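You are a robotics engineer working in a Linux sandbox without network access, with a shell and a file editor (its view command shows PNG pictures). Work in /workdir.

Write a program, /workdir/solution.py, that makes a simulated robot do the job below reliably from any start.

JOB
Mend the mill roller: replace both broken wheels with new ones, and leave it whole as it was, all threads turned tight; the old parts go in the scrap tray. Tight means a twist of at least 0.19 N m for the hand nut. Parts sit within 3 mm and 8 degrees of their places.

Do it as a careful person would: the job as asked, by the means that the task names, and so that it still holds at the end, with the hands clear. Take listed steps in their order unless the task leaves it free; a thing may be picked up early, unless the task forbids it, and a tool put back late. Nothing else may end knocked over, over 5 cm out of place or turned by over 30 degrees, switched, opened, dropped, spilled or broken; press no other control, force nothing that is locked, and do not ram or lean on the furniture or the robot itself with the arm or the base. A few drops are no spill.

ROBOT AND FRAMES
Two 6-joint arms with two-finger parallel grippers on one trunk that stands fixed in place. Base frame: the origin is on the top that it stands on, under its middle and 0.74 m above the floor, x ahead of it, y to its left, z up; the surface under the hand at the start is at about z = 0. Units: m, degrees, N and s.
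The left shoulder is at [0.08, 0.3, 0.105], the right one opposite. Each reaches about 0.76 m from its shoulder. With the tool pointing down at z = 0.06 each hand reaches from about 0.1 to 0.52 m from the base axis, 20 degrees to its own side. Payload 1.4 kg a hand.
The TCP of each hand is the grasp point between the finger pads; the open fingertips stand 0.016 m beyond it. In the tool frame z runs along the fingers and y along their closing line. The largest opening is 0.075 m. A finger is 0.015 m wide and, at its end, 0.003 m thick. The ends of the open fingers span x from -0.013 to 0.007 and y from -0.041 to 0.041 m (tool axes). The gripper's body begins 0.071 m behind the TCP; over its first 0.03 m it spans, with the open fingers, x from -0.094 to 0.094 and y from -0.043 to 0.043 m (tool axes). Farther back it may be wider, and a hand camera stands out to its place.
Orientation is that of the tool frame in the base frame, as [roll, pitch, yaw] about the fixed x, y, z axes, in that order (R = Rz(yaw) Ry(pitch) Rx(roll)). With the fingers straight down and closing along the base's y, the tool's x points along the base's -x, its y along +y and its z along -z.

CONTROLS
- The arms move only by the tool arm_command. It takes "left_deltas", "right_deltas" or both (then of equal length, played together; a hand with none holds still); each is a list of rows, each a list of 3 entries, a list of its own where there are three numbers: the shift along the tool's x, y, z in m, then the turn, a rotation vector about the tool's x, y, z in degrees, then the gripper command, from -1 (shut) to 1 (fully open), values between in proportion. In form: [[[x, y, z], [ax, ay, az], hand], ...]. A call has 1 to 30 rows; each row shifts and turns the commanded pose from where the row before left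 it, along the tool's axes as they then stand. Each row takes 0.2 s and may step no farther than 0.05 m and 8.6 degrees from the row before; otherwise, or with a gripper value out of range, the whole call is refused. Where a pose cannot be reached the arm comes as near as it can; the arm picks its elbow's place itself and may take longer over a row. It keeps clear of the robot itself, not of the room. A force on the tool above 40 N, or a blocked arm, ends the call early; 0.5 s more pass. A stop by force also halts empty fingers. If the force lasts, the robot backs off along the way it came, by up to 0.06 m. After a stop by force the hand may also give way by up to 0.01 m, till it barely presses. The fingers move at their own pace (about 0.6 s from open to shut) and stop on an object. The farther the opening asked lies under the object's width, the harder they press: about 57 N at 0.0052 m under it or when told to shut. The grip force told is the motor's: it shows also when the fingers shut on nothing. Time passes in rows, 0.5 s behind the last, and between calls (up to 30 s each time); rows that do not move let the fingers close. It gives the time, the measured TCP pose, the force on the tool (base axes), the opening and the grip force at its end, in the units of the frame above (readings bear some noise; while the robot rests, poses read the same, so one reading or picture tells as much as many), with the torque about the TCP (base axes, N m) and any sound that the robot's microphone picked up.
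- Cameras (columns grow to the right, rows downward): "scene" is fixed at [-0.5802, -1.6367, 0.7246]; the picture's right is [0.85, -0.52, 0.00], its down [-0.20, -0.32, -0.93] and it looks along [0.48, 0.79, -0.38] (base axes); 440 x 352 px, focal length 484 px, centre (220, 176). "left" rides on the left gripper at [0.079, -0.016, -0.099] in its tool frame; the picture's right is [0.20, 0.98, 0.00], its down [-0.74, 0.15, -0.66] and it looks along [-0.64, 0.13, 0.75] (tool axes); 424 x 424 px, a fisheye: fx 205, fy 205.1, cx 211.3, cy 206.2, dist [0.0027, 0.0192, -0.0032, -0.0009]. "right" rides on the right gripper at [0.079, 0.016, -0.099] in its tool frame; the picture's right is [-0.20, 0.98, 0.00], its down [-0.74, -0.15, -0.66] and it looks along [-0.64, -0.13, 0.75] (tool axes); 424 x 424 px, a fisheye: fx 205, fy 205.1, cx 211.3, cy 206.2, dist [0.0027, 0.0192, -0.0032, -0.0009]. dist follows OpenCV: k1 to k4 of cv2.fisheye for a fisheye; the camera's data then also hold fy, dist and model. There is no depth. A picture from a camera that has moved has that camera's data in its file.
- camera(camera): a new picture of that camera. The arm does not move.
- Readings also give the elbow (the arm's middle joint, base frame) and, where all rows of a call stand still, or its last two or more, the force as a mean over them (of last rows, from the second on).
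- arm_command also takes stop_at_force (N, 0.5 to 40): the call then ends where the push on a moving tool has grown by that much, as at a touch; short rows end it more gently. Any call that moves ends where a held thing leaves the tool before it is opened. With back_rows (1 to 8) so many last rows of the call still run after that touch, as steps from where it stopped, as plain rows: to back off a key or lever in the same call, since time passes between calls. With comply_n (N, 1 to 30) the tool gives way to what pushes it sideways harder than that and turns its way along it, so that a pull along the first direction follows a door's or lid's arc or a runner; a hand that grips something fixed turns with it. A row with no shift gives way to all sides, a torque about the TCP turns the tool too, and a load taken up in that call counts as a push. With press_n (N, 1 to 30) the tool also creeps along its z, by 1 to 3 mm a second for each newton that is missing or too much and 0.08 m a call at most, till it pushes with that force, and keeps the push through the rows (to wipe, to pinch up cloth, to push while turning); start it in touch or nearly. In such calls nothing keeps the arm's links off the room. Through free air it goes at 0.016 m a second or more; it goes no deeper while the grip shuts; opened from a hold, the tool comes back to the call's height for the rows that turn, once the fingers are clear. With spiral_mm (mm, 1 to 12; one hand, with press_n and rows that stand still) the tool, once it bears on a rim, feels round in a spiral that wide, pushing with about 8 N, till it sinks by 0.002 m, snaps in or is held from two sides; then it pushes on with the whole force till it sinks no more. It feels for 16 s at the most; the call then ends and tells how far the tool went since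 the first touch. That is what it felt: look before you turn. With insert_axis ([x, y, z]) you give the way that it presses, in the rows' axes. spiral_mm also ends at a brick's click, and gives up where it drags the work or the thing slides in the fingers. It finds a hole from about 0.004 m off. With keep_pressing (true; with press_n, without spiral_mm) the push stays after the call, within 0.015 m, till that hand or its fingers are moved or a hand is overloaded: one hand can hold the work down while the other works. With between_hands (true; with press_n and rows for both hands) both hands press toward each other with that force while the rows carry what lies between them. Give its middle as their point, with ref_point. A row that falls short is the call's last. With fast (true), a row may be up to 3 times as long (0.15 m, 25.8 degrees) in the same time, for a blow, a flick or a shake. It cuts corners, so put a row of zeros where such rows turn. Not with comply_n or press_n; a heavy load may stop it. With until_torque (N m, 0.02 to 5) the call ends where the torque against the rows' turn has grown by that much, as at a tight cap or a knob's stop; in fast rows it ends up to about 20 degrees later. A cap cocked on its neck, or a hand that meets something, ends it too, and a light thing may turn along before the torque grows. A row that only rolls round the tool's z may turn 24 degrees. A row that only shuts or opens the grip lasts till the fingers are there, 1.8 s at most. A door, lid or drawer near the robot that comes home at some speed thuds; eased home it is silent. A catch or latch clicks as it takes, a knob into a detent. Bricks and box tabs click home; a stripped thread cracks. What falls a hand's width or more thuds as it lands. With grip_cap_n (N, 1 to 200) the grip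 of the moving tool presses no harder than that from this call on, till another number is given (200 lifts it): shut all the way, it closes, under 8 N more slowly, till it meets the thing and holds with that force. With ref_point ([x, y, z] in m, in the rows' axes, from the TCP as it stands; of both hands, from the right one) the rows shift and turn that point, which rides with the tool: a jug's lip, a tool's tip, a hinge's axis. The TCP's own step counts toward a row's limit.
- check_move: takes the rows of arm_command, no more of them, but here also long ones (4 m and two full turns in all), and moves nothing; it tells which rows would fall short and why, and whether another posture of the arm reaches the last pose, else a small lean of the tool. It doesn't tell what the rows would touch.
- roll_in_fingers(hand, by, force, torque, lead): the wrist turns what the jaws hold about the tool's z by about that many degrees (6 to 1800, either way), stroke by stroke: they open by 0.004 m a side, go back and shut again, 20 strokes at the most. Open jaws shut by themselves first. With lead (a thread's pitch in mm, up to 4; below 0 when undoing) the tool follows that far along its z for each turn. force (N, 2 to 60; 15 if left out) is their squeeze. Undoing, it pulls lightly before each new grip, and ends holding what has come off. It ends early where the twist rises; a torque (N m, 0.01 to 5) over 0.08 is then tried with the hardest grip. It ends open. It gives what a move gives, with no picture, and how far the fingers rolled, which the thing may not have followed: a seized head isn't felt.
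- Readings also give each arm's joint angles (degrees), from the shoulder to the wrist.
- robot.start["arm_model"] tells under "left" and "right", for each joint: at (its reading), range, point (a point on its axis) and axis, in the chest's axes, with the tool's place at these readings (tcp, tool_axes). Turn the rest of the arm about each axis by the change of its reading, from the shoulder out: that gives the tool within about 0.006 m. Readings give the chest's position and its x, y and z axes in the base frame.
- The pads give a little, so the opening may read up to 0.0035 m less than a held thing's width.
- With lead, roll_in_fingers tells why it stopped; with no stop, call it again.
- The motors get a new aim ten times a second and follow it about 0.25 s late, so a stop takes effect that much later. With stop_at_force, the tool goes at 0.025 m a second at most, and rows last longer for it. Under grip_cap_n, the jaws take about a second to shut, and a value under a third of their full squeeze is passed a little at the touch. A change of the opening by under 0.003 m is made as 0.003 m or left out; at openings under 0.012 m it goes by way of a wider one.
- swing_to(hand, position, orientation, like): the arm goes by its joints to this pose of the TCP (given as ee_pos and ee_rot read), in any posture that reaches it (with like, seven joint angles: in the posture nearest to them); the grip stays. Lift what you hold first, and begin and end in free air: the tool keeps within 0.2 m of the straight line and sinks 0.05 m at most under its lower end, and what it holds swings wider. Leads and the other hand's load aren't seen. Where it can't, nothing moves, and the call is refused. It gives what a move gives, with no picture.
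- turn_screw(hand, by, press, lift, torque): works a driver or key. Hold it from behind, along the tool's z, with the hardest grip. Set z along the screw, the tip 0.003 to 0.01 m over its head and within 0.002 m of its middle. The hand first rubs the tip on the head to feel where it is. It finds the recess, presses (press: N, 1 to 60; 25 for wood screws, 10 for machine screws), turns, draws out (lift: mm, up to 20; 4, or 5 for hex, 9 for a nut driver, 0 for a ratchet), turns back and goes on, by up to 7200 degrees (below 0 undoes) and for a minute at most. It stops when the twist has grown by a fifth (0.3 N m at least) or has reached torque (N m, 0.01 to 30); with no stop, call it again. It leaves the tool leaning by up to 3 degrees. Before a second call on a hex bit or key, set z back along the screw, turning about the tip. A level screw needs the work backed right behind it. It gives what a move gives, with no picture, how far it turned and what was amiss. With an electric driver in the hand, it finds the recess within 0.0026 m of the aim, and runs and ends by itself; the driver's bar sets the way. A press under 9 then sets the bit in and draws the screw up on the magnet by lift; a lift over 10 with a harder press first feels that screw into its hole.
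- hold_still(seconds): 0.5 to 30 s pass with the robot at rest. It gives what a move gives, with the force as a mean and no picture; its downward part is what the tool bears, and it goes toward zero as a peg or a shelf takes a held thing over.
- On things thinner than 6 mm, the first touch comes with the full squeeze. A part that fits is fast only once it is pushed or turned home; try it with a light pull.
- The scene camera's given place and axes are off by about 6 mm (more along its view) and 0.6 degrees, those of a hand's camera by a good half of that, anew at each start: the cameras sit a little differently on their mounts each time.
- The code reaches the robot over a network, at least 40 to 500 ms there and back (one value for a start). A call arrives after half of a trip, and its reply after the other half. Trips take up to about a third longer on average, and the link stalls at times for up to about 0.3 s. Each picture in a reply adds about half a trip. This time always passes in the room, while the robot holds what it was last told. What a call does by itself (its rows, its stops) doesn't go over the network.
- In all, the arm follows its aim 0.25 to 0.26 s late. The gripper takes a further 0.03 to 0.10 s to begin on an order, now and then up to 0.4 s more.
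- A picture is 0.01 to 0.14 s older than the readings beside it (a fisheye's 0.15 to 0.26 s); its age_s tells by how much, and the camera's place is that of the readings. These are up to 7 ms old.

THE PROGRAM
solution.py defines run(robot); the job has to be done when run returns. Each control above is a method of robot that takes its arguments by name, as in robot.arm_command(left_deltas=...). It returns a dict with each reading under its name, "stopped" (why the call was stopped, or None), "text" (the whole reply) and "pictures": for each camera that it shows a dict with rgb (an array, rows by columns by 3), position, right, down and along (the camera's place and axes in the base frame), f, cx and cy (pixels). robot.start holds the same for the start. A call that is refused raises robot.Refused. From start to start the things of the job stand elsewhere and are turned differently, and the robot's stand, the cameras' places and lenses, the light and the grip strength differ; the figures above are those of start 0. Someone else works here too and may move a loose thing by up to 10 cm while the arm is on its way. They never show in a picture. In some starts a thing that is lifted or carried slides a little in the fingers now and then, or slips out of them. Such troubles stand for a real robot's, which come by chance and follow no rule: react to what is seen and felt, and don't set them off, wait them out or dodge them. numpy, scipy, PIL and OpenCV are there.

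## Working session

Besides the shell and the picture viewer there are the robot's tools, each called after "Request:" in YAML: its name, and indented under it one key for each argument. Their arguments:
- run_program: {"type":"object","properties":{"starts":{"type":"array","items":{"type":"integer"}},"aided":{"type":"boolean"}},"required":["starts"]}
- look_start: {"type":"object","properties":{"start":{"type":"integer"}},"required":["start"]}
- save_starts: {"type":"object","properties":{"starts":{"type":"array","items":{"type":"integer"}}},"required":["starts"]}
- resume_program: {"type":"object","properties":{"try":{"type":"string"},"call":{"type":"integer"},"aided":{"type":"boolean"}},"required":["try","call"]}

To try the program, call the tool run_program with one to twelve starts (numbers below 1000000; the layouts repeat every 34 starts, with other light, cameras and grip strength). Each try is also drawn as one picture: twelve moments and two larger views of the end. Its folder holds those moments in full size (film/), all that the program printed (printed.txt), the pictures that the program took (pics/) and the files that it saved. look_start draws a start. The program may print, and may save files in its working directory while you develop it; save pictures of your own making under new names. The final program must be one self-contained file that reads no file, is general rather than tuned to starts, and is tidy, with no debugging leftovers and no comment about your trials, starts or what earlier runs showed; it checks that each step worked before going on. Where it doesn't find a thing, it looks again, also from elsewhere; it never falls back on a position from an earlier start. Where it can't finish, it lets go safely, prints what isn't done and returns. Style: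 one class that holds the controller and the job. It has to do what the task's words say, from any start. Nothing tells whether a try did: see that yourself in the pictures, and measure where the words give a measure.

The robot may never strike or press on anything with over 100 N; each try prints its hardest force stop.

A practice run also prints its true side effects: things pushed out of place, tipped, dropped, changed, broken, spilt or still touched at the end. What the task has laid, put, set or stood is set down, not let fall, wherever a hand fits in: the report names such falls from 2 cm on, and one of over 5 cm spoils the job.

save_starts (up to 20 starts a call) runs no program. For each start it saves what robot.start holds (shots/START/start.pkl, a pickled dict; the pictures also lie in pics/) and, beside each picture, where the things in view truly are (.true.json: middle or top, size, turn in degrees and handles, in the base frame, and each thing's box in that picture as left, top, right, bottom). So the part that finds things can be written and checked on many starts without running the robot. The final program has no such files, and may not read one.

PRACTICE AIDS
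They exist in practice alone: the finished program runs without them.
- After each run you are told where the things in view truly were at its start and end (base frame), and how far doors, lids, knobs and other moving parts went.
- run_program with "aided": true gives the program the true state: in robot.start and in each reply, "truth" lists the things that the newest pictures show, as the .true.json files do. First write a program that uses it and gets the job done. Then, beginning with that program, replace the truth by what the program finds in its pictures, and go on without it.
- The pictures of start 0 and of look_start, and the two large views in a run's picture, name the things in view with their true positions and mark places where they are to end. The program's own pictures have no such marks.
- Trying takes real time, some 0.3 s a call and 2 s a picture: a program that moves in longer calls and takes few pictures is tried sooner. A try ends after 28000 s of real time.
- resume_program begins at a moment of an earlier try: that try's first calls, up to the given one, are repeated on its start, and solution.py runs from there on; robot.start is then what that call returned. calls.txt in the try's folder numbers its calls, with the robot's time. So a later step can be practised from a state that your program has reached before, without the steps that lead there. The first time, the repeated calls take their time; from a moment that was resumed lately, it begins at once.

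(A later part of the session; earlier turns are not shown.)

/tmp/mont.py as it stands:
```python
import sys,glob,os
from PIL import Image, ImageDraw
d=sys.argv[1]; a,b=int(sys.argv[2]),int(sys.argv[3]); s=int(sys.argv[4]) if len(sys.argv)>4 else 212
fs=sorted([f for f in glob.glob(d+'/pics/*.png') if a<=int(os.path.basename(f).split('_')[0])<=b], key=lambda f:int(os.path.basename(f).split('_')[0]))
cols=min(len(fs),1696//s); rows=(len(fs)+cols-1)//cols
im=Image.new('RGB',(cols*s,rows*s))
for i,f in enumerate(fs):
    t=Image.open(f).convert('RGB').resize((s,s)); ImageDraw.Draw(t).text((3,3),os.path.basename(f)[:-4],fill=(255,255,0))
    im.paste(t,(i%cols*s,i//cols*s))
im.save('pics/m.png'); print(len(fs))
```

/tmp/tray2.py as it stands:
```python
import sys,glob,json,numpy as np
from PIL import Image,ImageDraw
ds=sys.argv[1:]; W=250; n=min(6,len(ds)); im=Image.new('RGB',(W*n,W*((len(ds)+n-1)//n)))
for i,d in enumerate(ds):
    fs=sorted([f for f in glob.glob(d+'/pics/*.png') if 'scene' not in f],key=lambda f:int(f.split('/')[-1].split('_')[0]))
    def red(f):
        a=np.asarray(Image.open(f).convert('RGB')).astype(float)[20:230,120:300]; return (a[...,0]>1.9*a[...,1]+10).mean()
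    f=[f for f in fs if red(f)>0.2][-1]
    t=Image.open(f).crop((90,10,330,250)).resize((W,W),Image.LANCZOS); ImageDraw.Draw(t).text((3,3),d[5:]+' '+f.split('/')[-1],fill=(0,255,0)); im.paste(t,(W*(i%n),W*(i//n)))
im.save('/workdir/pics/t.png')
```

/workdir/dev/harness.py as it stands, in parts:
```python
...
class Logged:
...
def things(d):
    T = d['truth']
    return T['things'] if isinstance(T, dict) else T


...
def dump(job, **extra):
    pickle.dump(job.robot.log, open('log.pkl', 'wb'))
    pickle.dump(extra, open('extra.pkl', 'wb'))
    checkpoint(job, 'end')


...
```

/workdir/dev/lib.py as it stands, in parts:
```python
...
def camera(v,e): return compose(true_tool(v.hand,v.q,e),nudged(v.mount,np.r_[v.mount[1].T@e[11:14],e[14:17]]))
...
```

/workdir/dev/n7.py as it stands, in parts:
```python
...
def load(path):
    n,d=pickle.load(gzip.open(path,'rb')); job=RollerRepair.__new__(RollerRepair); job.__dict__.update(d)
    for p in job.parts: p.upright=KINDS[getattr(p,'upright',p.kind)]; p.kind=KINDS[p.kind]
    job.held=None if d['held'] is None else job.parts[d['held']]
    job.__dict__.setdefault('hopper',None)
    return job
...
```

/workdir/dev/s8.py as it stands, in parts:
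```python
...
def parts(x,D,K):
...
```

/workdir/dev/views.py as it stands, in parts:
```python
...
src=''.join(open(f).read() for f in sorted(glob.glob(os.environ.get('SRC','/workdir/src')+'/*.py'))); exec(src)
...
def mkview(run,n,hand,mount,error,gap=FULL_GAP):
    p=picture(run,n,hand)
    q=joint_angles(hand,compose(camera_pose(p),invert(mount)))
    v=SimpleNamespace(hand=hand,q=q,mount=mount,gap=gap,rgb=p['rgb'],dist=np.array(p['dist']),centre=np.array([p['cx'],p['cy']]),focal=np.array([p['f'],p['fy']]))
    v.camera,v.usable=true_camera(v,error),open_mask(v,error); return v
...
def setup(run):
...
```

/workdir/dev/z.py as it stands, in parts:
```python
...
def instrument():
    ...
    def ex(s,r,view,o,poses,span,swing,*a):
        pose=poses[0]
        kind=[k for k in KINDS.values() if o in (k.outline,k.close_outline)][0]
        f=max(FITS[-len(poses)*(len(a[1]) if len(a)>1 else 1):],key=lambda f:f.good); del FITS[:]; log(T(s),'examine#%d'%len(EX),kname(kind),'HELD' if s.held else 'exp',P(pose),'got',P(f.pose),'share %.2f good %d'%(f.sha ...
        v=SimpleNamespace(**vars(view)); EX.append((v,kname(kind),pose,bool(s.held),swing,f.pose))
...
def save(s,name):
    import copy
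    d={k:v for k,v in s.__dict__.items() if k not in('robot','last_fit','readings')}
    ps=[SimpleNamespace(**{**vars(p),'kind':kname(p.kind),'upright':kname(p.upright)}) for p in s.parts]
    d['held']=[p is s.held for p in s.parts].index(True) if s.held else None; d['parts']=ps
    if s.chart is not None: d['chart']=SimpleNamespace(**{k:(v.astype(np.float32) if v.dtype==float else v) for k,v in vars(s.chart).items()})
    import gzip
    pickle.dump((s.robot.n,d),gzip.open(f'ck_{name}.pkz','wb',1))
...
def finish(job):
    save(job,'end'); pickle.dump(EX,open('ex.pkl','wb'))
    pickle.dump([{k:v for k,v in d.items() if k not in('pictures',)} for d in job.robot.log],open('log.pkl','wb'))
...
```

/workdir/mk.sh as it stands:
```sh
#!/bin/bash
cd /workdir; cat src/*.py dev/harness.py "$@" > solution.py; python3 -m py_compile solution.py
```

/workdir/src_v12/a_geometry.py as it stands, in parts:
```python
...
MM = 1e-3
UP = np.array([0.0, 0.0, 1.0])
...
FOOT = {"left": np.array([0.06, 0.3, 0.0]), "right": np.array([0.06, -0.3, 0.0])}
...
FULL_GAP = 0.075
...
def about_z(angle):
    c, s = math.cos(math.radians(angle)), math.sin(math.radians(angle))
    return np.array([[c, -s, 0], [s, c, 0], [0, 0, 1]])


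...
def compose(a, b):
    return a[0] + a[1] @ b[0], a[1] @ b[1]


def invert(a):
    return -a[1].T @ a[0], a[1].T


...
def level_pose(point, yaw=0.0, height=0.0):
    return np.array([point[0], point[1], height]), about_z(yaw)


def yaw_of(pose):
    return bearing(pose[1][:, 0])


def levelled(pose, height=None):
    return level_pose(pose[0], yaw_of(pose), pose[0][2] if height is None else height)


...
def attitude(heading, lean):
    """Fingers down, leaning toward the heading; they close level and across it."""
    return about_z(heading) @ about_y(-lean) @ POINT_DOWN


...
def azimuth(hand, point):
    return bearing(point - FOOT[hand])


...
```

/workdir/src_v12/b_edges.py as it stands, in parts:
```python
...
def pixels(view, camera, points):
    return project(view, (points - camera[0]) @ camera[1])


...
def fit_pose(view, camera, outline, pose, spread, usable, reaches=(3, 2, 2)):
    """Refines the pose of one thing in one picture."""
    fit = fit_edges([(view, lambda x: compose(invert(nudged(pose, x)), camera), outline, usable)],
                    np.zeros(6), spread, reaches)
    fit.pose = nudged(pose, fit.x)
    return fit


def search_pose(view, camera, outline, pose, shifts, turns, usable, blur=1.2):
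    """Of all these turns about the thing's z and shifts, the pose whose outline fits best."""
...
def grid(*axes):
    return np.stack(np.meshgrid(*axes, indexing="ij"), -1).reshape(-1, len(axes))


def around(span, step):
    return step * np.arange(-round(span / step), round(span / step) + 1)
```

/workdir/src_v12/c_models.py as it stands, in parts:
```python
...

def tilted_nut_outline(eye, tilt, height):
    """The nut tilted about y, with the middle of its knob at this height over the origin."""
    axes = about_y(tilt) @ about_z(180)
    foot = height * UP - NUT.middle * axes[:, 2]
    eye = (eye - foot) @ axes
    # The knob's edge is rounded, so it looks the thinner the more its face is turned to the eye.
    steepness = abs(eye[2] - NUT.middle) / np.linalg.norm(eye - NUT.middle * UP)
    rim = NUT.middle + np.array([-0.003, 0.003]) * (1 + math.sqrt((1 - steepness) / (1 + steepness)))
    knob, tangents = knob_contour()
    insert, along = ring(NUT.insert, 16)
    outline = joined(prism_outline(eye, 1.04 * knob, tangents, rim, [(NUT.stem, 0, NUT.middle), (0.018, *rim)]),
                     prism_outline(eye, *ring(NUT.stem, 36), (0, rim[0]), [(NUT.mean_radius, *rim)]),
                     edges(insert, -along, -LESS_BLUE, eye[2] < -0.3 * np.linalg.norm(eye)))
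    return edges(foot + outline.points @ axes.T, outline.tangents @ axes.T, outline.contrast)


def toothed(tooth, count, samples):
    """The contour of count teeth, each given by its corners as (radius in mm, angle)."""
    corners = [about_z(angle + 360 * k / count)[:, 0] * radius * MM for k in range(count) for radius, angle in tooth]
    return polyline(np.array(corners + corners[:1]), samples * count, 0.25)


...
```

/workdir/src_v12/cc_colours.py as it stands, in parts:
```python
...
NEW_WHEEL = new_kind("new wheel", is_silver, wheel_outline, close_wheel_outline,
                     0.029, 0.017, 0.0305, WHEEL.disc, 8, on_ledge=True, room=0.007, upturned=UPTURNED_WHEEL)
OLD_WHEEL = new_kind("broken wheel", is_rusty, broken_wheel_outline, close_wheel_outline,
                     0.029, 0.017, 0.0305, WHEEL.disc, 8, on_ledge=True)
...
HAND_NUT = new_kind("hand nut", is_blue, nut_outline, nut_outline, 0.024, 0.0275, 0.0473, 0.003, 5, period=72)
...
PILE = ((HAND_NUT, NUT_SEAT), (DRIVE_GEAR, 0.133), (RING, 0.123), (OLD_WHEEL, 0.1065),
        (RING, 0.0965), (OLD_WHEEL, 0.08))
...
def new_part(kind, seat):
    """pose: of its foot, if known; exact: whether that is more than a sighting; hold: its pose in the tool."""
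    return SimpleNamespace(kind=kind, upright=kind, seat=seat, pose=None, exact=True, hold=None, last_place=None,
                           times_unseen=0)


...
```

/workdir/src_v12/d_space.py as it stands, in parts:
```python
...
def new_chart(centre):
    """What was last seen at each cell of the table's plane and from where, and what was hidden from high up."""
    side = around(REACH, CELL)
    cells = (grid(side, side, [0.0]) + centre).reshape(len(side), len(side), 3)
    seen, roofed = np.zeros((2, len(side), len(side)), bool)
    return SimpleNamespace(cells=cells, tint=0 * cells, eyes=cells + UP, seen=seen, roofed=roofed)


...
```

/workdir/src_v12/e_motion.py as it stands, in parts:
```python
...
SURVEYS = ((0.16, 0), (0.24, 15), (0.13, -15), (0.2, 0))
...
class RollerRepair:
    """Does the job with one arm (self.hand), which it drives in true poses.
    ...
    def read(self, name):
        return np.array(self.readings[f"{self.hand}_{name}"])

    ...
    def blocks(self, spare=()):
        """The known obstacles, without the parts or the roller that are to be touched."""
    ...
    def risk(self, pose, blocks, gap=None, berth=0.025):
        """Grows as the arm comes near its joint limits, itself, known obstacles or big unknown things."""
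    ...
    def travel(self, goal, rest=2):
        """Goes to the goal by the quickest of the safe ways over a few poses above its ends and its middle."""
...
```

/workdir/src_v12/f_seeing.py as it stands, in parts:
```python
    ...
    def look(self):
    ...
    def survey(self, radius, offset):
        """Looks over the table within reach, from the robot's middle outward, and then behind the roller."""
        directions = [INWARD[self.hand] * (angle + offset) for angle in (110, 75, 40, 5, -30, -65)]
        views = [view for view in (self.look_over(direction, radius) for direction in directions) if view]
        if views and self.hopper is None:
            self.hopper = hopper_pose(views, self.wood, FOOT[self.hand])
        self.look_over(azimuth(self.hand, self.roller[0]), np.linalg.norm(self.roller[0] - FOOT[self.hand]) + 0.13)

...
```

View /workdir/pics/m.png

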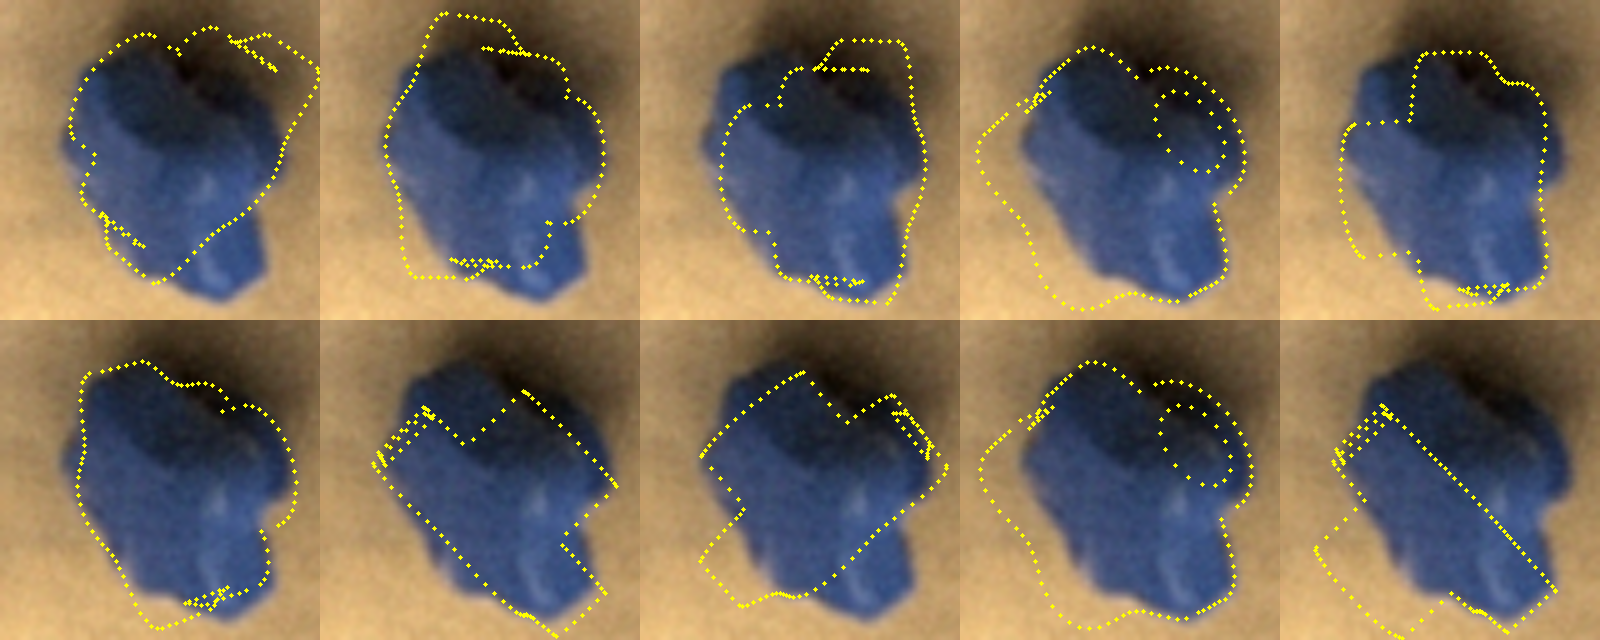

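```bash
cd /workdir && grep -cE "examine#[0-9]+ hand nut (65|90|180)" runs/*/trace.txt | grep -v ":0" | tr '\n' ' '; echo; grep -hE "examine#[0-9]+ hand nut (65|90|180)" runs/0[3-6]*/trace.txt | awk '{print $6,$(NF-3),$(NF-2),$(NF-1),$NF}' | tr '\n' ';'
cat > /tmp/n3.py <<'E'
exec(open('/workdir/dev/views.py').read())
import inspect
t=src[src.index('def tilted_nut_outline'):src.index('def toothed')].replace('tilt, height)','tilt, height, roll=0)').replace('about_z(180)','about_z(180+roll)')
exec(t)
run='/workdir/runs/069_start34002'; s=setup(run)
tiles=[]
for n in (482,520):
    v=mkview(run,n,s.hand,s.mount,s.error,HAND_NUT.opening)
    place=np.array([0.312,0.233,0])
    row=[]
    for tilt in (55,65,75,85,95):
        shifts = MM * grid(around(9, 1.5), around(9, 1.5), [0])
        best=None
        for roll in range(-36,36,9):
          o=partial(tilted_nut_outline,tilt=tilt,height=0.021,roll=roll)
          for y0 in (-100,):
            pose = search_pose(v, v.camera, o, level_pose(place,y0), shifts, around(40,5), v.usable)
            f = fit_pose(v, v.camera, o, pose, (3, 3, 3, 1, 1, 3), v.usable); f.o=o; f.roll=roll
            if best is None or f.good>best.good: best=f
        f=best; o=f.o
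        print('   ',tilt,f.roll,f.pose[0].round(4),round(yaw_of(f.pose)),'share %.2f good %d'%(f.share,f.good))
        cam=compose(invert(f.pose),v.camera); uv=pixels(v,cam,o(cam[0]).points)
        c=np.rint(pixels(v,v.camera,place+0.02*UP)).astype(int)
        t=cv2.resize(np.clip(v.rgb[c[1]-32:c[1]+32,c[0]-32:c[0]+32]*1.6,0,255).astype(np.uint8),None,fx=5,fy=5,interpolation=cv2.INTER_CUBIC)
        for u in uv: cv2.circle(t,tuple(np.rint((u-c+32.5)*5).astype(int).tolist()),2,(255,255,0),-1)
        row.append(t)
    tiles.append(np.hstack(row))
Image.fromarray(np.vstack(tiles[:2])).save('/workdir/pics/m.png')
E
echo; python3 /tmp/n3.py
```

```text
runs/027_start46/trace.txt:4 runs/028_start46/trace.txt:24 runs/029_start46/trace.txt:4 runs/053_start688/trace.txt:1 runs/054_start690/trace.txt:2 runs/056_start708/trace.txt:6 runs/056_start711/trace.txt:8 runs/058_start877/trace.txt:11 
65 0.16 good 18 REJECT;180 share 0.89 good 105;180 share 0.72 good 74;90 share 0.80 good 100;90 share 0.72 good 65;180 share 0.70 good 76;180 share 0.82 good 79;90 share 0.69 good 83;90 share 0.99 good 89;180 share 0.86 good 101;180 share 0.92 good 97;180 share 0.74 good 96;180 share 0.74 good 84;180 share 0.92 good 100;180 share 0.73 good 74;90 share 0.75 good 80;90 share 0.91 good 91;65 0.30 good 33 REJECT;65 0.43 good 47 REJECT;65 0.44 good 48 REJECT;65 0.43 good 47 REJECT;65 0.43 good 47 REJECT;65 0.44 good 48 REJECT;65 0.45 good 49 REJECT;65 0.40 good 44 REJECT;65 0.39 good 42 REJECT;65 0.43 good 47 REJECT;65 0.40 good 44 REJECT;
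    55 -36 [ 0.3156  0.2303 -0.0014] -103 share 0.51 good 50
    65 9 [0.309  0.2369 0.0056] -93 share 0.43 good 49
    75 18 [0.3139 0.2333 0.001 ] -72 share 0.48 good 48
    85 -9 [0.313  0.2339 0.0033] -79 share 0.39 good 46
    95 -18 [ 0.3165  0.2307 -0.0026] -88 share 0.41 good 44
    55 -27 [ 0.3151  0.2307 -0.0011] -107 share 0.53 good 51
    65 -18 [0.3188 0.2313 0.0008] -71 share 0.37 good 41
    75 27 [0.3121 0.2338 0.0032] -70 share 0.48 good 49
    85 -9 [0.316  0.2334 0.0009] -76 share 0.43 good 50
    95 -18 [ 0.3167  0.2311 -0.0027] -86 share 0.42 good 45
```

View /workdir/pics/m.png

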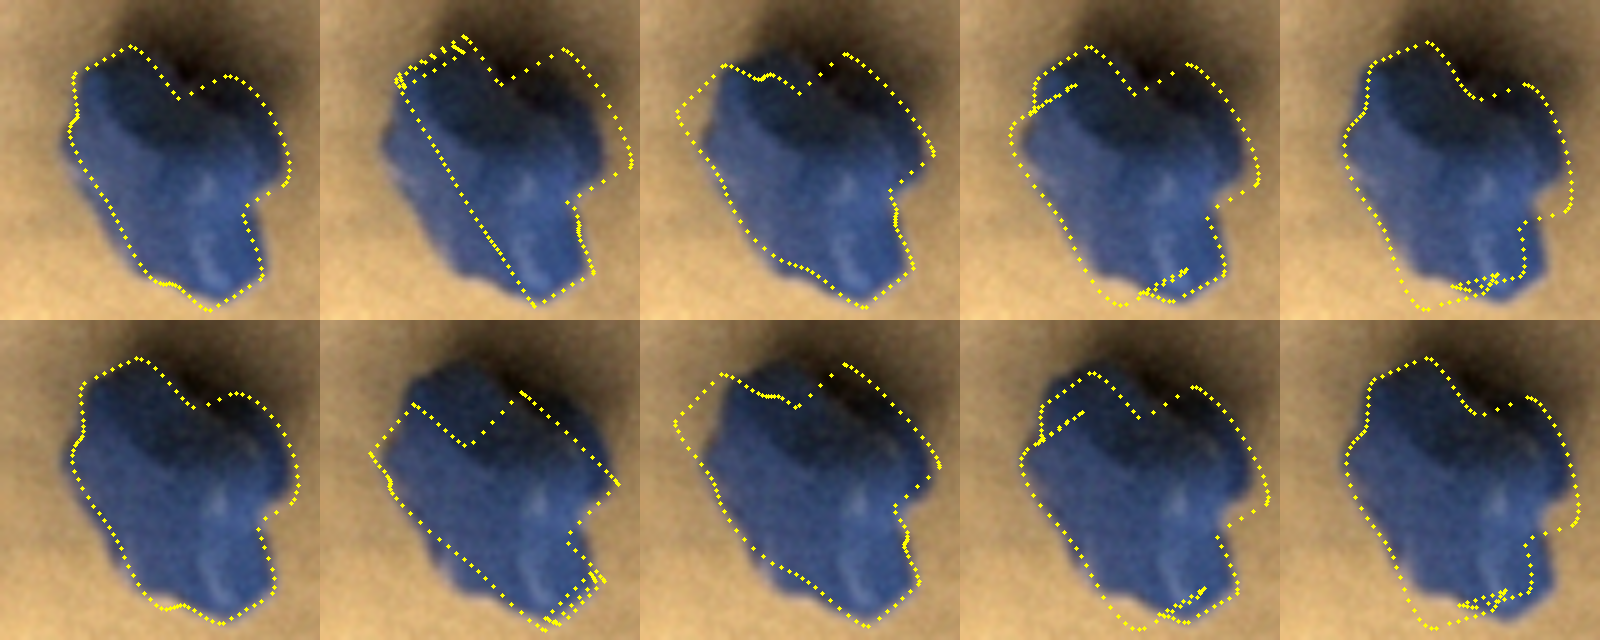

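```bash
cd /workdir && cat dev/harness.py; cat runs/058_start877/printed.txt | sort | uniq -c; grep -E "hand nut 65" runs/058_start877/trace.txt | head -3; grep -E "hand nut 65" runs/053_start688/trace.txt runs/02*/trace.txt | head; cat > dev/r3.py <<'E'
def rebuild(robot,run):
    s=pickle.load(open(f'/tmp/cal_{run}.pkl','rb'))
    job=RollerRepair.__new__(RollerRepair)
    job.robot=Logged(robot,0); job.readings=robot.start; job.hand=s.hand
    job.arms={s.hand:SimpleNamespace(gap=FULL_GAP,mount=s.mount,error=s.error)}
    job.roller,job.wood,job.chart=s.roller,s.wood,new_chart(FOOT[s.hand]); job.tray=job.hopper=job.held=None
    job.parts=[new_part(NEW_WHEEL if kind is OLD_WHEEL else kind,seat) for kind,seat in PILE]
    for p in job.parts[1:]: p.pose=levelled(job.roller,p.seat)
    job.barred,job.mirages,job.knocks=[],[],0
    return job
E
cat > /tmp/a.py <<'E'
def run(robot):
    job=rebuild(robot,'069_start34002')
    try:
        job.survey(*SURVEYS[0]); save(job,'ready')
        place=np.array([0.312,0.233,0.0]); views=[]
        az=azimuth(job.hand,place)
        for roll,lean,h in ((0,15,0.06),(-45,15,0.06),(-90,15,0.06),(45,15,0.06),(90,15,0.06),(0,40,0.06),(0,-20,0.06),(-90,-25,0.06),(90,-25,0.06),(-60,40,0.06),(60,40,0.06)):
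            pose=(place+h*UP,attitude(az+roll,lean))
            r=job.risk(pose,job.blocks())
            print(roll,lean,round(r,1))
            if r<8:
                job.travel(pose); views.append(job.look())
        pickle.dump(views,open('views.pkl','wb'))
        print([t for t in robot.camera(camera=job.hand)['truth'] if 'nut' in str(t)])
    except Exception: print(traceback.format_exc()[-900:])
    finally: finish(job)
E
./mk.sh dev/z.py dev/r3.py /tmp/a.py; sed -n 425,460p runs/069_start34002/calls.txt | tr '\n' ';'
```

```text
# ---- dev harness
import pickle, os, time
np.set_printoptions(precision=2, suppress=True, linewidth=170)


class Logged:
    def __init__(s, robot, n=0):
        s.r, s.start, s.Refused, s.n, s.log = robot, robot.start, robot.Refused, n, [dict(robot.start)]

    def __getattr__(s, name):
        def f(**k):
            r = getattr(s.r, name)(**k)
            s.n += 1
            d = dict(r); d['call'] = (name, k); d['n'] = s.n
            s.log.append(d)
            return r
        return f


def things(d):
    T = d['truth']
    return T['things'] if isinstance(T, dict) else T


def checkpoint(job, name):
    d = {k: v for k, v in job.__dict__.items() if k != 'robot'}
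    pickle.dump((job.robot.n, d), open(f'ck_{name}.pkl', 'wb'))
    print('ck', name, job.robot.n)


def restore(robot, path):
    n, d = pickle.load(open(path, 'rb'))
    job = RollerRepair.__new__(RollerRepair)
    job.__dict__.update(d)
    job.robot = Logged(robot, n)
    job.robot.log[0] = dict(job.readings)
    return job


def dump(job, **extra):
    pickle.dump(job.robot.log, open('log.pkl', 'wb'))
    pickle.dump(extra, open('extra.pkl', 'wb'))
    checkpoint(job, 'end')


def tell(job, tag=''):
    p, R = job.tool()
    print(tag, 'p', p / MM, 'F', job.read('force'), 'T', job.read('ft_torque'), 'gap %.1f' % (job.read('finger_gap') / MM),
          'g', job.read('grasp_force'), job.readings['stopped'] or '', job.readings.get('sound', '') or '')


def tilt_of(pose):
    return math.degrees(math.acos(np.clip(pose[1][2, 2], -1, 1)))
      1 Not done: put on the hand nut.
     11 Trying again: the hand nut is not where it was
      2 Trying again: the hand nut slipped out of the fingers
 453  776s examine#40 hand nut 65 exp (596.2 -46.5 0.0|-70.4 t0.0) got (594.1 -47.1 2.5|-69.8 t0.8) share 0.30 good 33 REJECT
 484  837s examine#41 hand nut 65 exp (594.0 -47.0 0.0|-70.5 t0.0) got (593.0 -46.8 3.3|-69.5 t0.4) share 0.43 good 47 REJECT
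 515  899s examine#42 hand nut 65 exp (593.7 -46.7 0.0|-72.0 t0.0) got (592.2 -46.1 3.6|-71.7 t1.2) share 0.44 good 48 REJECT
runs/053_start688/trace.txt: 479  760s examine#46 hand nut 65 exp (113.1 -39.8 0.0|75.4 t0.0) got (96.8 -38.8 -3.2|65.5 t0.9) share 0.16 good 18 REJECT
425 876.9 s arm_command;426 877.4 s camera;427 879.3 s arm_command;428 882.0 s arm_command;429 882.5 s camera;430 886.5 s arm_command;431 888.0 s arm_command;432 891.6 s arm_command;433 892.1 s camera;434 895.1 s arm_command;435 895.4 s camera;436 900.3 s arm_command;437 900.7 s camera;438 903.7 s arm_command;439 904.1 s camera;440 907.0 s arm_command;441 907.5 s camera;442 910.5 s arm_command;443 910.9 s camera;444 913.9 s arm_command;445 914.3 s camera;446 918.5 s arm_command;447 919.0 s camera;448 927.1 s arm_command;449 928.1 s arm_command;450 928.5 s camera;451 936.3 s arm_command;452 937.6 s arm_command;453 938.0 s camera;454 944.7 s arm_command;455 945.2 s camera;456 948.1 s arm_command;457 948.5 s camera;458 951.5 s arm_command;459 951.9 s camera;460 957.1 s arm_command;
```

Request:
resume_program:
  try: "069_start34002"
  call: 435
  aided: true

```text
start 34002: the program ran to its end; ended at 896 s after 0 calls; force stops 0; side effects: none; picture: runs/070_start34002/film.png
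truly, at the start (base frame, m): crusher wheel middle [0.194, 0.159, 0.034], turned 45.0 degrees; crusher wheel middle [0.194, 0.159, 0.061], turned 45.0 degrees; crusher wheel middle [0.093, 0.054, 0.009], turned -16.0 degrees; crusher wheel middle [0.235, -0.048, 0.009], turned 17.0 degrees; drive gear middle [0.194, 0.159, 0.141], turned 45.0 degrees; hand nut middle [0.196, 0.158, 0.163], turned 45.0 degrees; broken wheel middle [0.194, 0.159, 0.088], turned 45.0 degrees; broken wheel middle [0.194, 0.159, 0.115], turned 45.0 degrees; scrap top [0.431, 0.346, 0.004], turned 45.0 degrees; scrap tray middle [0.431, 0.346, 0.015], turned 45.0 degrees; leaflet middle [0.248, 0.577, 0.133], turned 30.0 degrees
truly, at the end (base frame, m): crusher wheel middle [0.195, 0.159, 0.034], turned 45.0 degrees; crusher wheel middle [0.195, 0.159, 0.061], turned 45.0 degrees; crusher wheel middle [0.195, 0.159, 0.115], turned 45.0 degrees; crusher wheel middle [0.195, 0.159, 0.088], turned 46.0 degrees; drive gear middle [0.194, 0.159, 0.141], turned 136.0 degrees; hand nut middle [0.308, 0.233, 0.017], turned -17.0 degrees; broken wheel middle [0.412, 0.322, 0.013], turned 109.0 degrees; broken wheel middle [0.461, 0.375, 0.013], turned 115.0 degrees; scrap top [0.431, 0.346, 0.004], turned 45.0 degrees; scrap tray middle [0.431, 0.346, 0.015], turned 45.0 degrees; leaflet middle [0.248, 0.577, 0.133], turned 30.0 degrees
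all last):
  File "solution.py", line 2070, in run
    job.survey(*SURVEYS[0]); save(job,'ready')
    ~~~~~~~~~~^^^^^^^^^^^^^
  File "solution.py", line 1982, in g
    r=f(self,*a,**k); after(self,r,*a,**k); return r
  File "solution.py", line 1356, in survey
    views = [view for view in (self.look_over(direction, radius) for direction in directions) if view]
                              ^^^^^^^^^^^^^^^^^^^^^^^^^^^^^^^^^^^^^^^^^^^^^^^^^^^^^^^^^^^^^^^
  File "solution.py", line 1356, in <genexpr>
    views = [view for view in (self.look_over(direction, radius) for direction in directions) if view]
                               ~~~~~~~~~~~~~~^^^^^^^^^^^^^^^^^^^
  File "solution.py", line 1365, in look_over
    if chart_value(self.chart, self.chart.open, pose[0]) > 0.04:
                               ^^^^^^^^^^^^^^^
AttributeError: 'types.SimpleNamespace' object has no attribute 'open'
```

```bash
cd /workdir && sed -i 's/        job.survey(\*SURVEYS\[0\]); save/        print(job.arm.mount[0]\/MM, compose(invert(job.reading()), camera_pose(robot.start["pictures"][job.hand]))[0]\/MM); job.note(job.look()); job.survey(*SURVEYS[0]); save/' /tmp/a.py && sed -i "s/robot.camera(camera=job.hand)\['truth'\]/things(robot.camera(camera=job.hand))/" /tmp/a.py && ./mk.sh dev/z.py dev/r3.py /tmp/a.py
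```

```text
(no output)
```

Request:
resume_program:
  try: "069_start34002"
  call: 435
  aided: true

```text
start 34002: the program ran to its end; ended at 980 s after 35 calls; force stops 0; side effects: none; picture: runs/071_start34002/film.png
truly, at the start (base frame, m): crusher wheel middle [0.194, 0.159, 0.034], turned 45.0 degrees; crusher wheel middle [0.194, 0.159, 0.061], turned 45.0 degrees; crusher wheel middle [0.093, 0.054, 0.009], turned -16.0 degrees; crusher wheel middle [0.235, -0.048, 0.009], turned 17.0 degrees; drive gear middle [0.194, 0.159, 0.141], turned 45.0 degrees; hand nut middle [0.196, 0.158, 0.163], turned 45.0 degrees; broken wheel middle [0.194, 0.159, 0.088], turned 45.0 degrees; broken wheel middle [0.194, 0.159, 0.115], turned 45.0 degrees; scrap top [0.431, 0.346, 0.004], turned 45.0 degrees; scrap tray middle [0.431, 0.346, 0.015], turned 45.0 degrees; leaflet middle [0.248, 0.577, 0.133], turned 30.0 degrees
truly, at the end (base frame, m): crusher wheel middle [0.195, 0.159, 0.034], turned 45.0 degrees; spacer middle [0.195, 0.159, 0.048], turned 45.0 degrees; crusher wheel middle [0.194, 0.159, 0.061], turned 45.0 degrees; spacer middle [0.195, 0.159, 0.075], turned 45.0 degrees; crusher wheel middle [0.194, 0.159, 0.115], turned 45.0 degrees; spacer middle [0.194, 0.159, 0.101], turned 45.0 degrees; crusher wheel middle [0.195, 0.159, 0.088], turned 46.0 degrees; spacer middle [0.194, 0.159, 0.128], turned 45.0 degrees; drive gear middle [0.194, 0.159, 0.141], turned 136.0 degrees; hand nut middle [0.308, 0.233, 0.017], turned -17.0 degrees; broken wheel middle [0.412, 0.322, 0.013], turned 109.0 degrees; broken wheel middle [0.461, 0.375, 0.013], turned 115.0 degrees; scrap top [0.431, 0.346, 0.004], turned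 45.0 degrees; scrap tray middle [0.431, 0.346, 0.015], turned 45.0 degrees; leaflet middle [0.248, 0.577, 0.133], turned 30.0 degrees
[  79.28  -16.45 -100.7 ] [  79.44  -16.41 -100.57]
0 15 0.0
-45 15 0.0
-90 15 0.0
45 15 1825.8
90 15 0.0
0 40 0.7
0 -20 0.6
-90 -25 2.0
90 -25 0.0
-60 40 1.3
60 40 1807.5
[{'name': 'hand nut', 'centre': [0.308, 0.233, 0.017], 'size': [0.048, 0.046, 0.028], 'yaw': -17.0, 'tilt': 46, 'foot_top_z': [-0.009, 0.043]}]
```

```bash
cd /workdir && cat > /tmp/n4.py <<'E'
exec(open('/workdir/dev/views.py').read())
t=src[src.index('def tilted_nut_outline'):src.index('def toothed')].replace('tilt, height)','tilt, height, roll=0)').replace('about_z(180)','about_z(180+roll)')
exec(t)
views=pickle.load(open('/workdir/runs/071_start34002/views.pkl','rb'))
place=np.array([0.314,0.231,0]); tiles=[]
for v in views:
    shifts = MM * grid(around(9, 1.5), around(9, 1.5), [0])
    best=None
    for roll in range(-36,36,6):
        o=partial(tilted_nut_outline,tilt=46,height=0.021,roll=roll)
        pose = search_pose(v, v.camera, o, level_pose(place,-110), shifts, around(30,4), v.usable)
        f = fit_pose(v, v.camera, o, pose, (3, 3, 3, 1, 1, 3), v.usable); f.o=o; f.roll=roll
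        if best is None or f.good>best.good: best=f
    f=best; o=f.o
    print('   ',f.roll,f.pose[0].round(4),round(yaw_of(f.pose)),'share %.2f good %d'%(f.share,f.good))
    cam=compose(invert(f.pose),v.camera); uv=pixels(v,cam,o(cam[0]).points)
    c=np.rint(pixels(v,v.camera,place+0.02*UP)).astype(int)
    t=cv2.resize(np.clip(v.rgb[c[1]-40:c[1]+40,c[0]-40:c[0]+40]*1.4,0,255).astype(np.uint8),None,fx=4,fy=4,interpolation=cv2.INTER_CUBIC)
    for u in uv: cv2.circle(t,tuple(np.rint((u-c+40.5)*4).astype(int).tolist()),1,(255,255,0),-1)
    tiles.append(t)
tiles.append(0*t)
Image.fromarray(np.vstack([np.hstack(tiles[:5]),np.hstack(tiles[5:10])])).save('/workdir/pics/m.png')
E
python3 /tmp/n4.py
```

```text
    -30 [ 0.3157  0.2322 -0.0008] -112 share 0.67 good 70
    -30 [0.3144 0.232  0.0013] -107 share 0.76 good 76
    30 [0.3156 0.2335 0.0015] -104 share 0.65 good 75
    -30 [3.157e-01 2.352e-01 2.000e-04] -113 share 0.81 good 73
    -30 [ 0.3144  0.2322 -0.0004] -112 share 0.64 good 76
    -30 [ 3.146e-01  2.336e-01 -1.000e-04] -111 share 0.78 good 80
    -36 [0.3141 0.2324 0.0004] -107 share 0.74 good 86
    30 [ 0.3147  0.2336 -0.0005] -101 share 0.87 good 93
    -36 [ 3.158e-01  2.303e-01 -3.000e-04] -105 share 0.66 good 68
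```

View /workdir/pics/m.png

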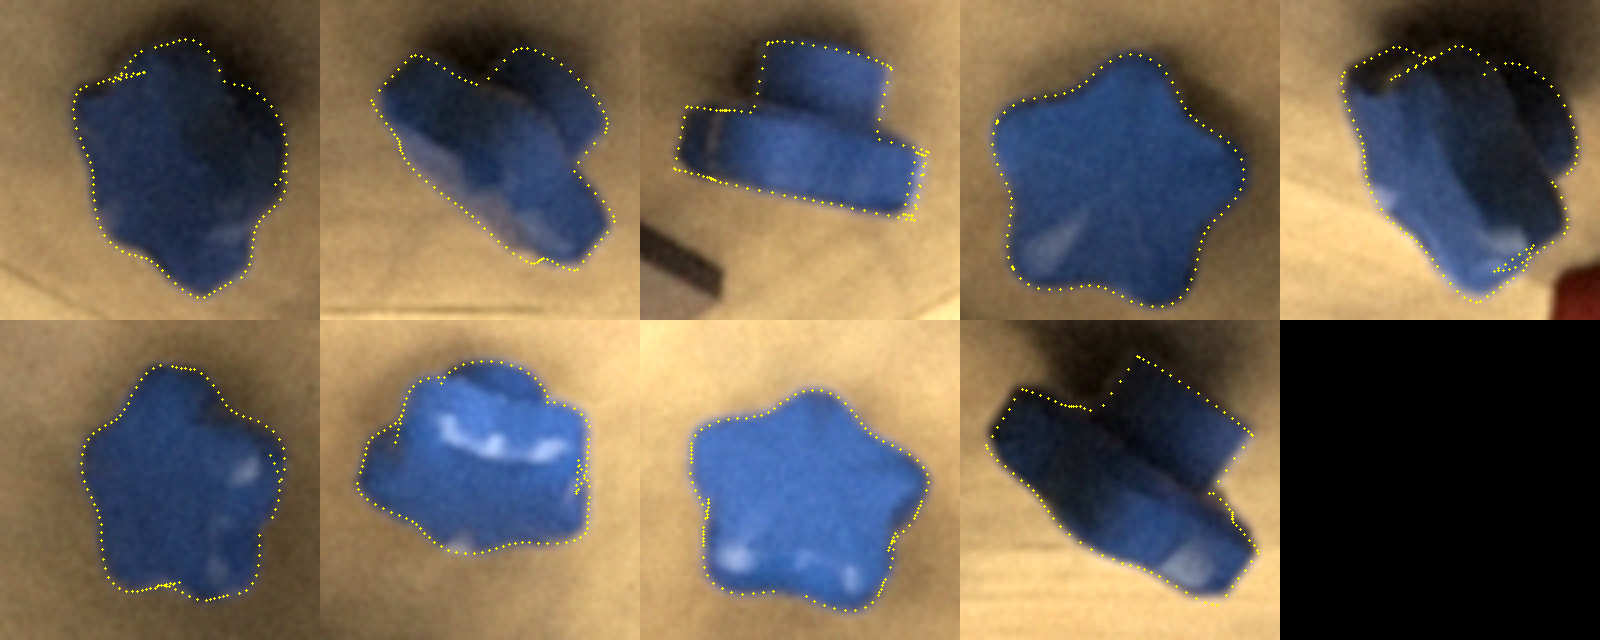

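```bash
cd /workdir && cat runs/069_start34031/printed.txt; ls runs/069_start34031/pics/*.png | wc -l; wc -l runs/069_start34031/calls.txt; cat > /tmp/n5.py <<'E'
exec(open('/workdir/dev/views.py').read())
t=src[src.index('def tilted_nut_outline'):src.index('def toothed')].replace('tilt, height)','tilt, height, roll=0)').replace('about_z(180)','about_z(180+roll)')
exec(t)
EX=pickle.load(open('/workdir/runs/058_start877/ex.pkl','rb'))
tiles=[]
for i in (41,):
  v=EX[i][0]; place=EX[i][5][0]*[1,1,0]
  for tilt in (46,52,58,65,90):
    shifts = MM * grid(around(9, 1.5), around(9, 1.5), [0])
    best=None
    for roll in range(-36,36,12):
        o=partial(tilted_nut_outline,tilt=tilt,height=0.021,roll=roll)
        pose = search_pose(v, v.camera, o, level_pose(place,-70), shifts, around(180,6), v.usable)
        f = fit_pose(v, v.camera, o, pose, (3, 3, 3, 1, 1, 3), v.usable); f.o=o; f.roll=roll
        if best is None or f.good>best.good: best=f
    f=best; o=f.o
    print('   ',tilt,f.roll,f.pose[0].round(4),round(yaw_of(f.pose)),'share %.2f good %d'%(f.share,f.good))
    cam=compose(invert(f.pose),v.camera); uv=pixels(v,cam,o(cam[0]).points)
    c=np.rint(pixels(v,v.camera,place+0.02*UP)).astype(int)
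    t=cv2.resize(np.clip(v.rgb[c[1]-40:c[1]+40,c[0]-40:c[0]+40]*1.4,0,255).astype(np.uint8),None,fx=4,fy=4,interpolation=cv2.INTER_CUBIC)
    for u in uv: cv2.circle(t,tuple(np.rint((u-c+40.5)*4).astype(int).tolist()),1,(255,255,0),-1)
    tiles.append(t)
Image.fromarray(np.hstack(tiles)).save('/workdir/pics/m.png')
E
python3 /tmp/n5.py; cat > /tmp/b.py <<'E'
def run(robot):
    for c in ('left','right','scene'):
        print([t for t in things(robot.camera(camera=c)) if 'nut' in str(t)])
E
./mk.sh /tmp/b.py
```

```text
Trying again: the hand nut slipped out of the fingers
Trying again: the hand nut is not where it was
Trying again: the hand nut is not where it was
Trying again: the hand nut is not where it was
The roller is mended.
108
660 runs/069_start34031/calls.txt
    46 -12 [ 5.99e-01 -4.85e-02  1.00e-04] -97 share 0.61 good 59
    52 0 [ 0.5985 -0.0495 -0.0006] -97 share 0.69 good 75
    58 12 [ 5.96e-01 -5.07e-02  4.00e-04] -99 share 0.68 good 76
    65 -36 [ 5.942e-01 -5.130e-02 -2.000e-04] -97 share 0.40 good 45
    90 0 [ 0.5969 -0.0505  0.0008] -53 share 0.33 good 43
```

View /workdir/pics/m.png

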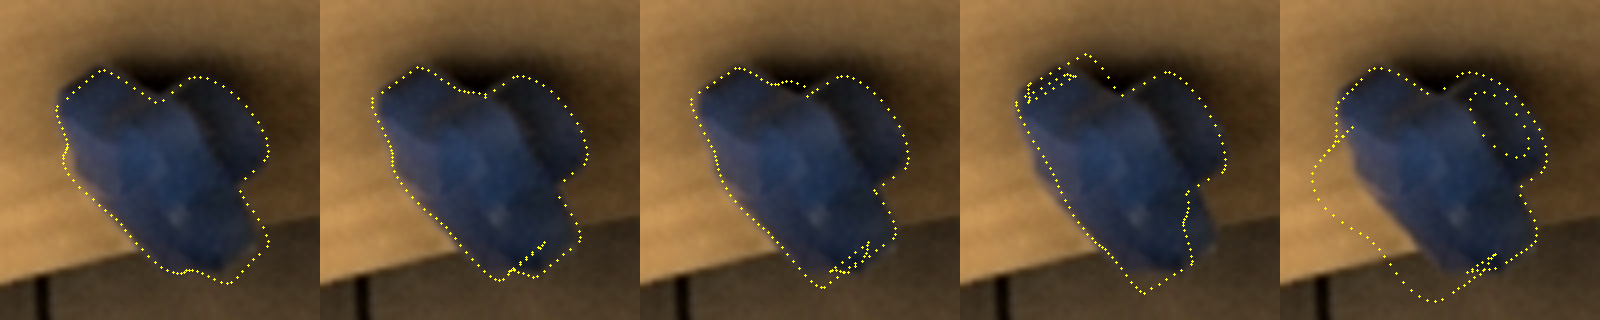

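Request:
resume_program:
  try: "058_start877"
  call: 453
  aided: true

```text
start 877: the program ran to its end; ended at 777 s after 3 calls; force stops 1, the hardest at 40 N; side effects: none; picture: runs/072_start877/film.png
truly, at the start (base frame, m): crusher wheel middle [0.225, -0.15, 0.034], turned -90.0 degrees; spacer middle [0.225, -0.15, 0.048], turned -90.0 degrees; crusher wheel middle [0.225, -0.15, 0.061], turned -90.0 degrees; spacer middle [0.225, -0.15, 0.075], turned -90.0 degrees; crusher wheel middle [0.013, -0.12, 0.009], turned 15.0 degrees; spacer middle [0.225, -0.15, 0.101], turned -90.0 degrees; crusher wheel middle [0.347, 0.052, 0.009], turned -173.0 degrees; spacer middle [0.225, -0.15, 0.128], turned -90.0 degrees; drive gear middle [0.225, -0.15, 0.141], turned -90.0 degrees; hand nut middle [0.223, -0.15, 0.163], turned -90.0 degrees; broken wheel middle [0.225, -0.15, 0.088], turned -90.0 degrees; broken wheel middle [0.225, -0.15, 0.115], turned -90.0 degrees; apple mill hopper middle [0.5, 0.29, 0.072], turned -82.0 degrees; leaflet middle [0.506, -0.4, 0.133], turned -85.0 degrees; scrap tray middle [0.19, -0.45, 0.015], turned -90.0 degrees
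truly, at the end (base frame, m): crusher wheel middle [0.225, -0.15, 0.034], turned -90.0 degrees; spacer middle [0.225, -0.15, 0.048], turned -90.0 degrees; crusher wheel middle [0.225, -0.15, 0.061], turned -90.0 degrees; spacer middle [0.225, -0.15, 0.075], turned -90.0 degrees; crusher wheel middle [0.225, -0.15, 0.088], turned -91.0 degrees; spacer middle [0.225, -0.15, 0.101], turned -89.0 degrees; crusher wheel middle [0.225, -0.15, 0.115], turned 180.0 degrees; spacer middle [0.225, -0.15, 0.128], turned -90.0 degrees; drive gear middle [0.225, -0.15, 0.141], turned -92.0 degrees; hand nut middle [0.597, -0.04, 0.017], turned 16.0 degrees; broken wheel middle [0.196, -0.414, 0.013], turned 156.0 degrees; apple mill hopper middle [0.5, 0.29, 0.072], turned -82.0 degrees; leaflet middle [0.506, -0.4, 0.133], turned -85.0 degrees
[{'name': 'hand nut', 'centre': [0.597, -0.04, 0.017], 'size': [0.048, 0.046, 0.028], 'yaw': 16.0, 'tilt': 55, 'foot_top_z': [-0.018, 0.051]}]
[{'name': 'hand nut', 'centre': [0.597, -0.04, 0.017], 'size': [0.048, 0.046, 0.028], 'yaw': 16.0, 'tilt': 55, 'foot_top_z': [-0.018, 0.051]}]
[{'name': 'hand nut', 'centre': [0.597, -0.04, 0.017], 'size': [0.048, 0.046, 0.028], 'yaw': 16.0, 'tilt': 55, 'foot_top_z': [-0.018, 0.051]}]
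```

```bash
cd /workdir && cat dev/ed.py; sed -n '/^def attitude/,/^def /p' src/*.py | head -12; python3 /tmp/mont.py runs/069_start34031 395 560 200; python3 /tmp/tray2.py runs/069_start340{17,28,31}
```

```text
def sub(path, old, new):
    s=open(path).read()
    assert s.count(old)==1, (path, old, s.count(old))
    open(path,'w').write(s.replace(old,new))
def between(path, a, b, new):
    s=open(path).read(); i=s.index(a); j=s.index(b,i) if b else len(s)
    open(path,'w').write(s[:i]+new+s[j:])
def attitude(heading, lean):
    """Fingers down, leaning toward the heading; they close level and across it."""
    return about_z(heading) @ about_y(-lean) @ POINT_DOWN


def arm_chain(hand, q):
32
```

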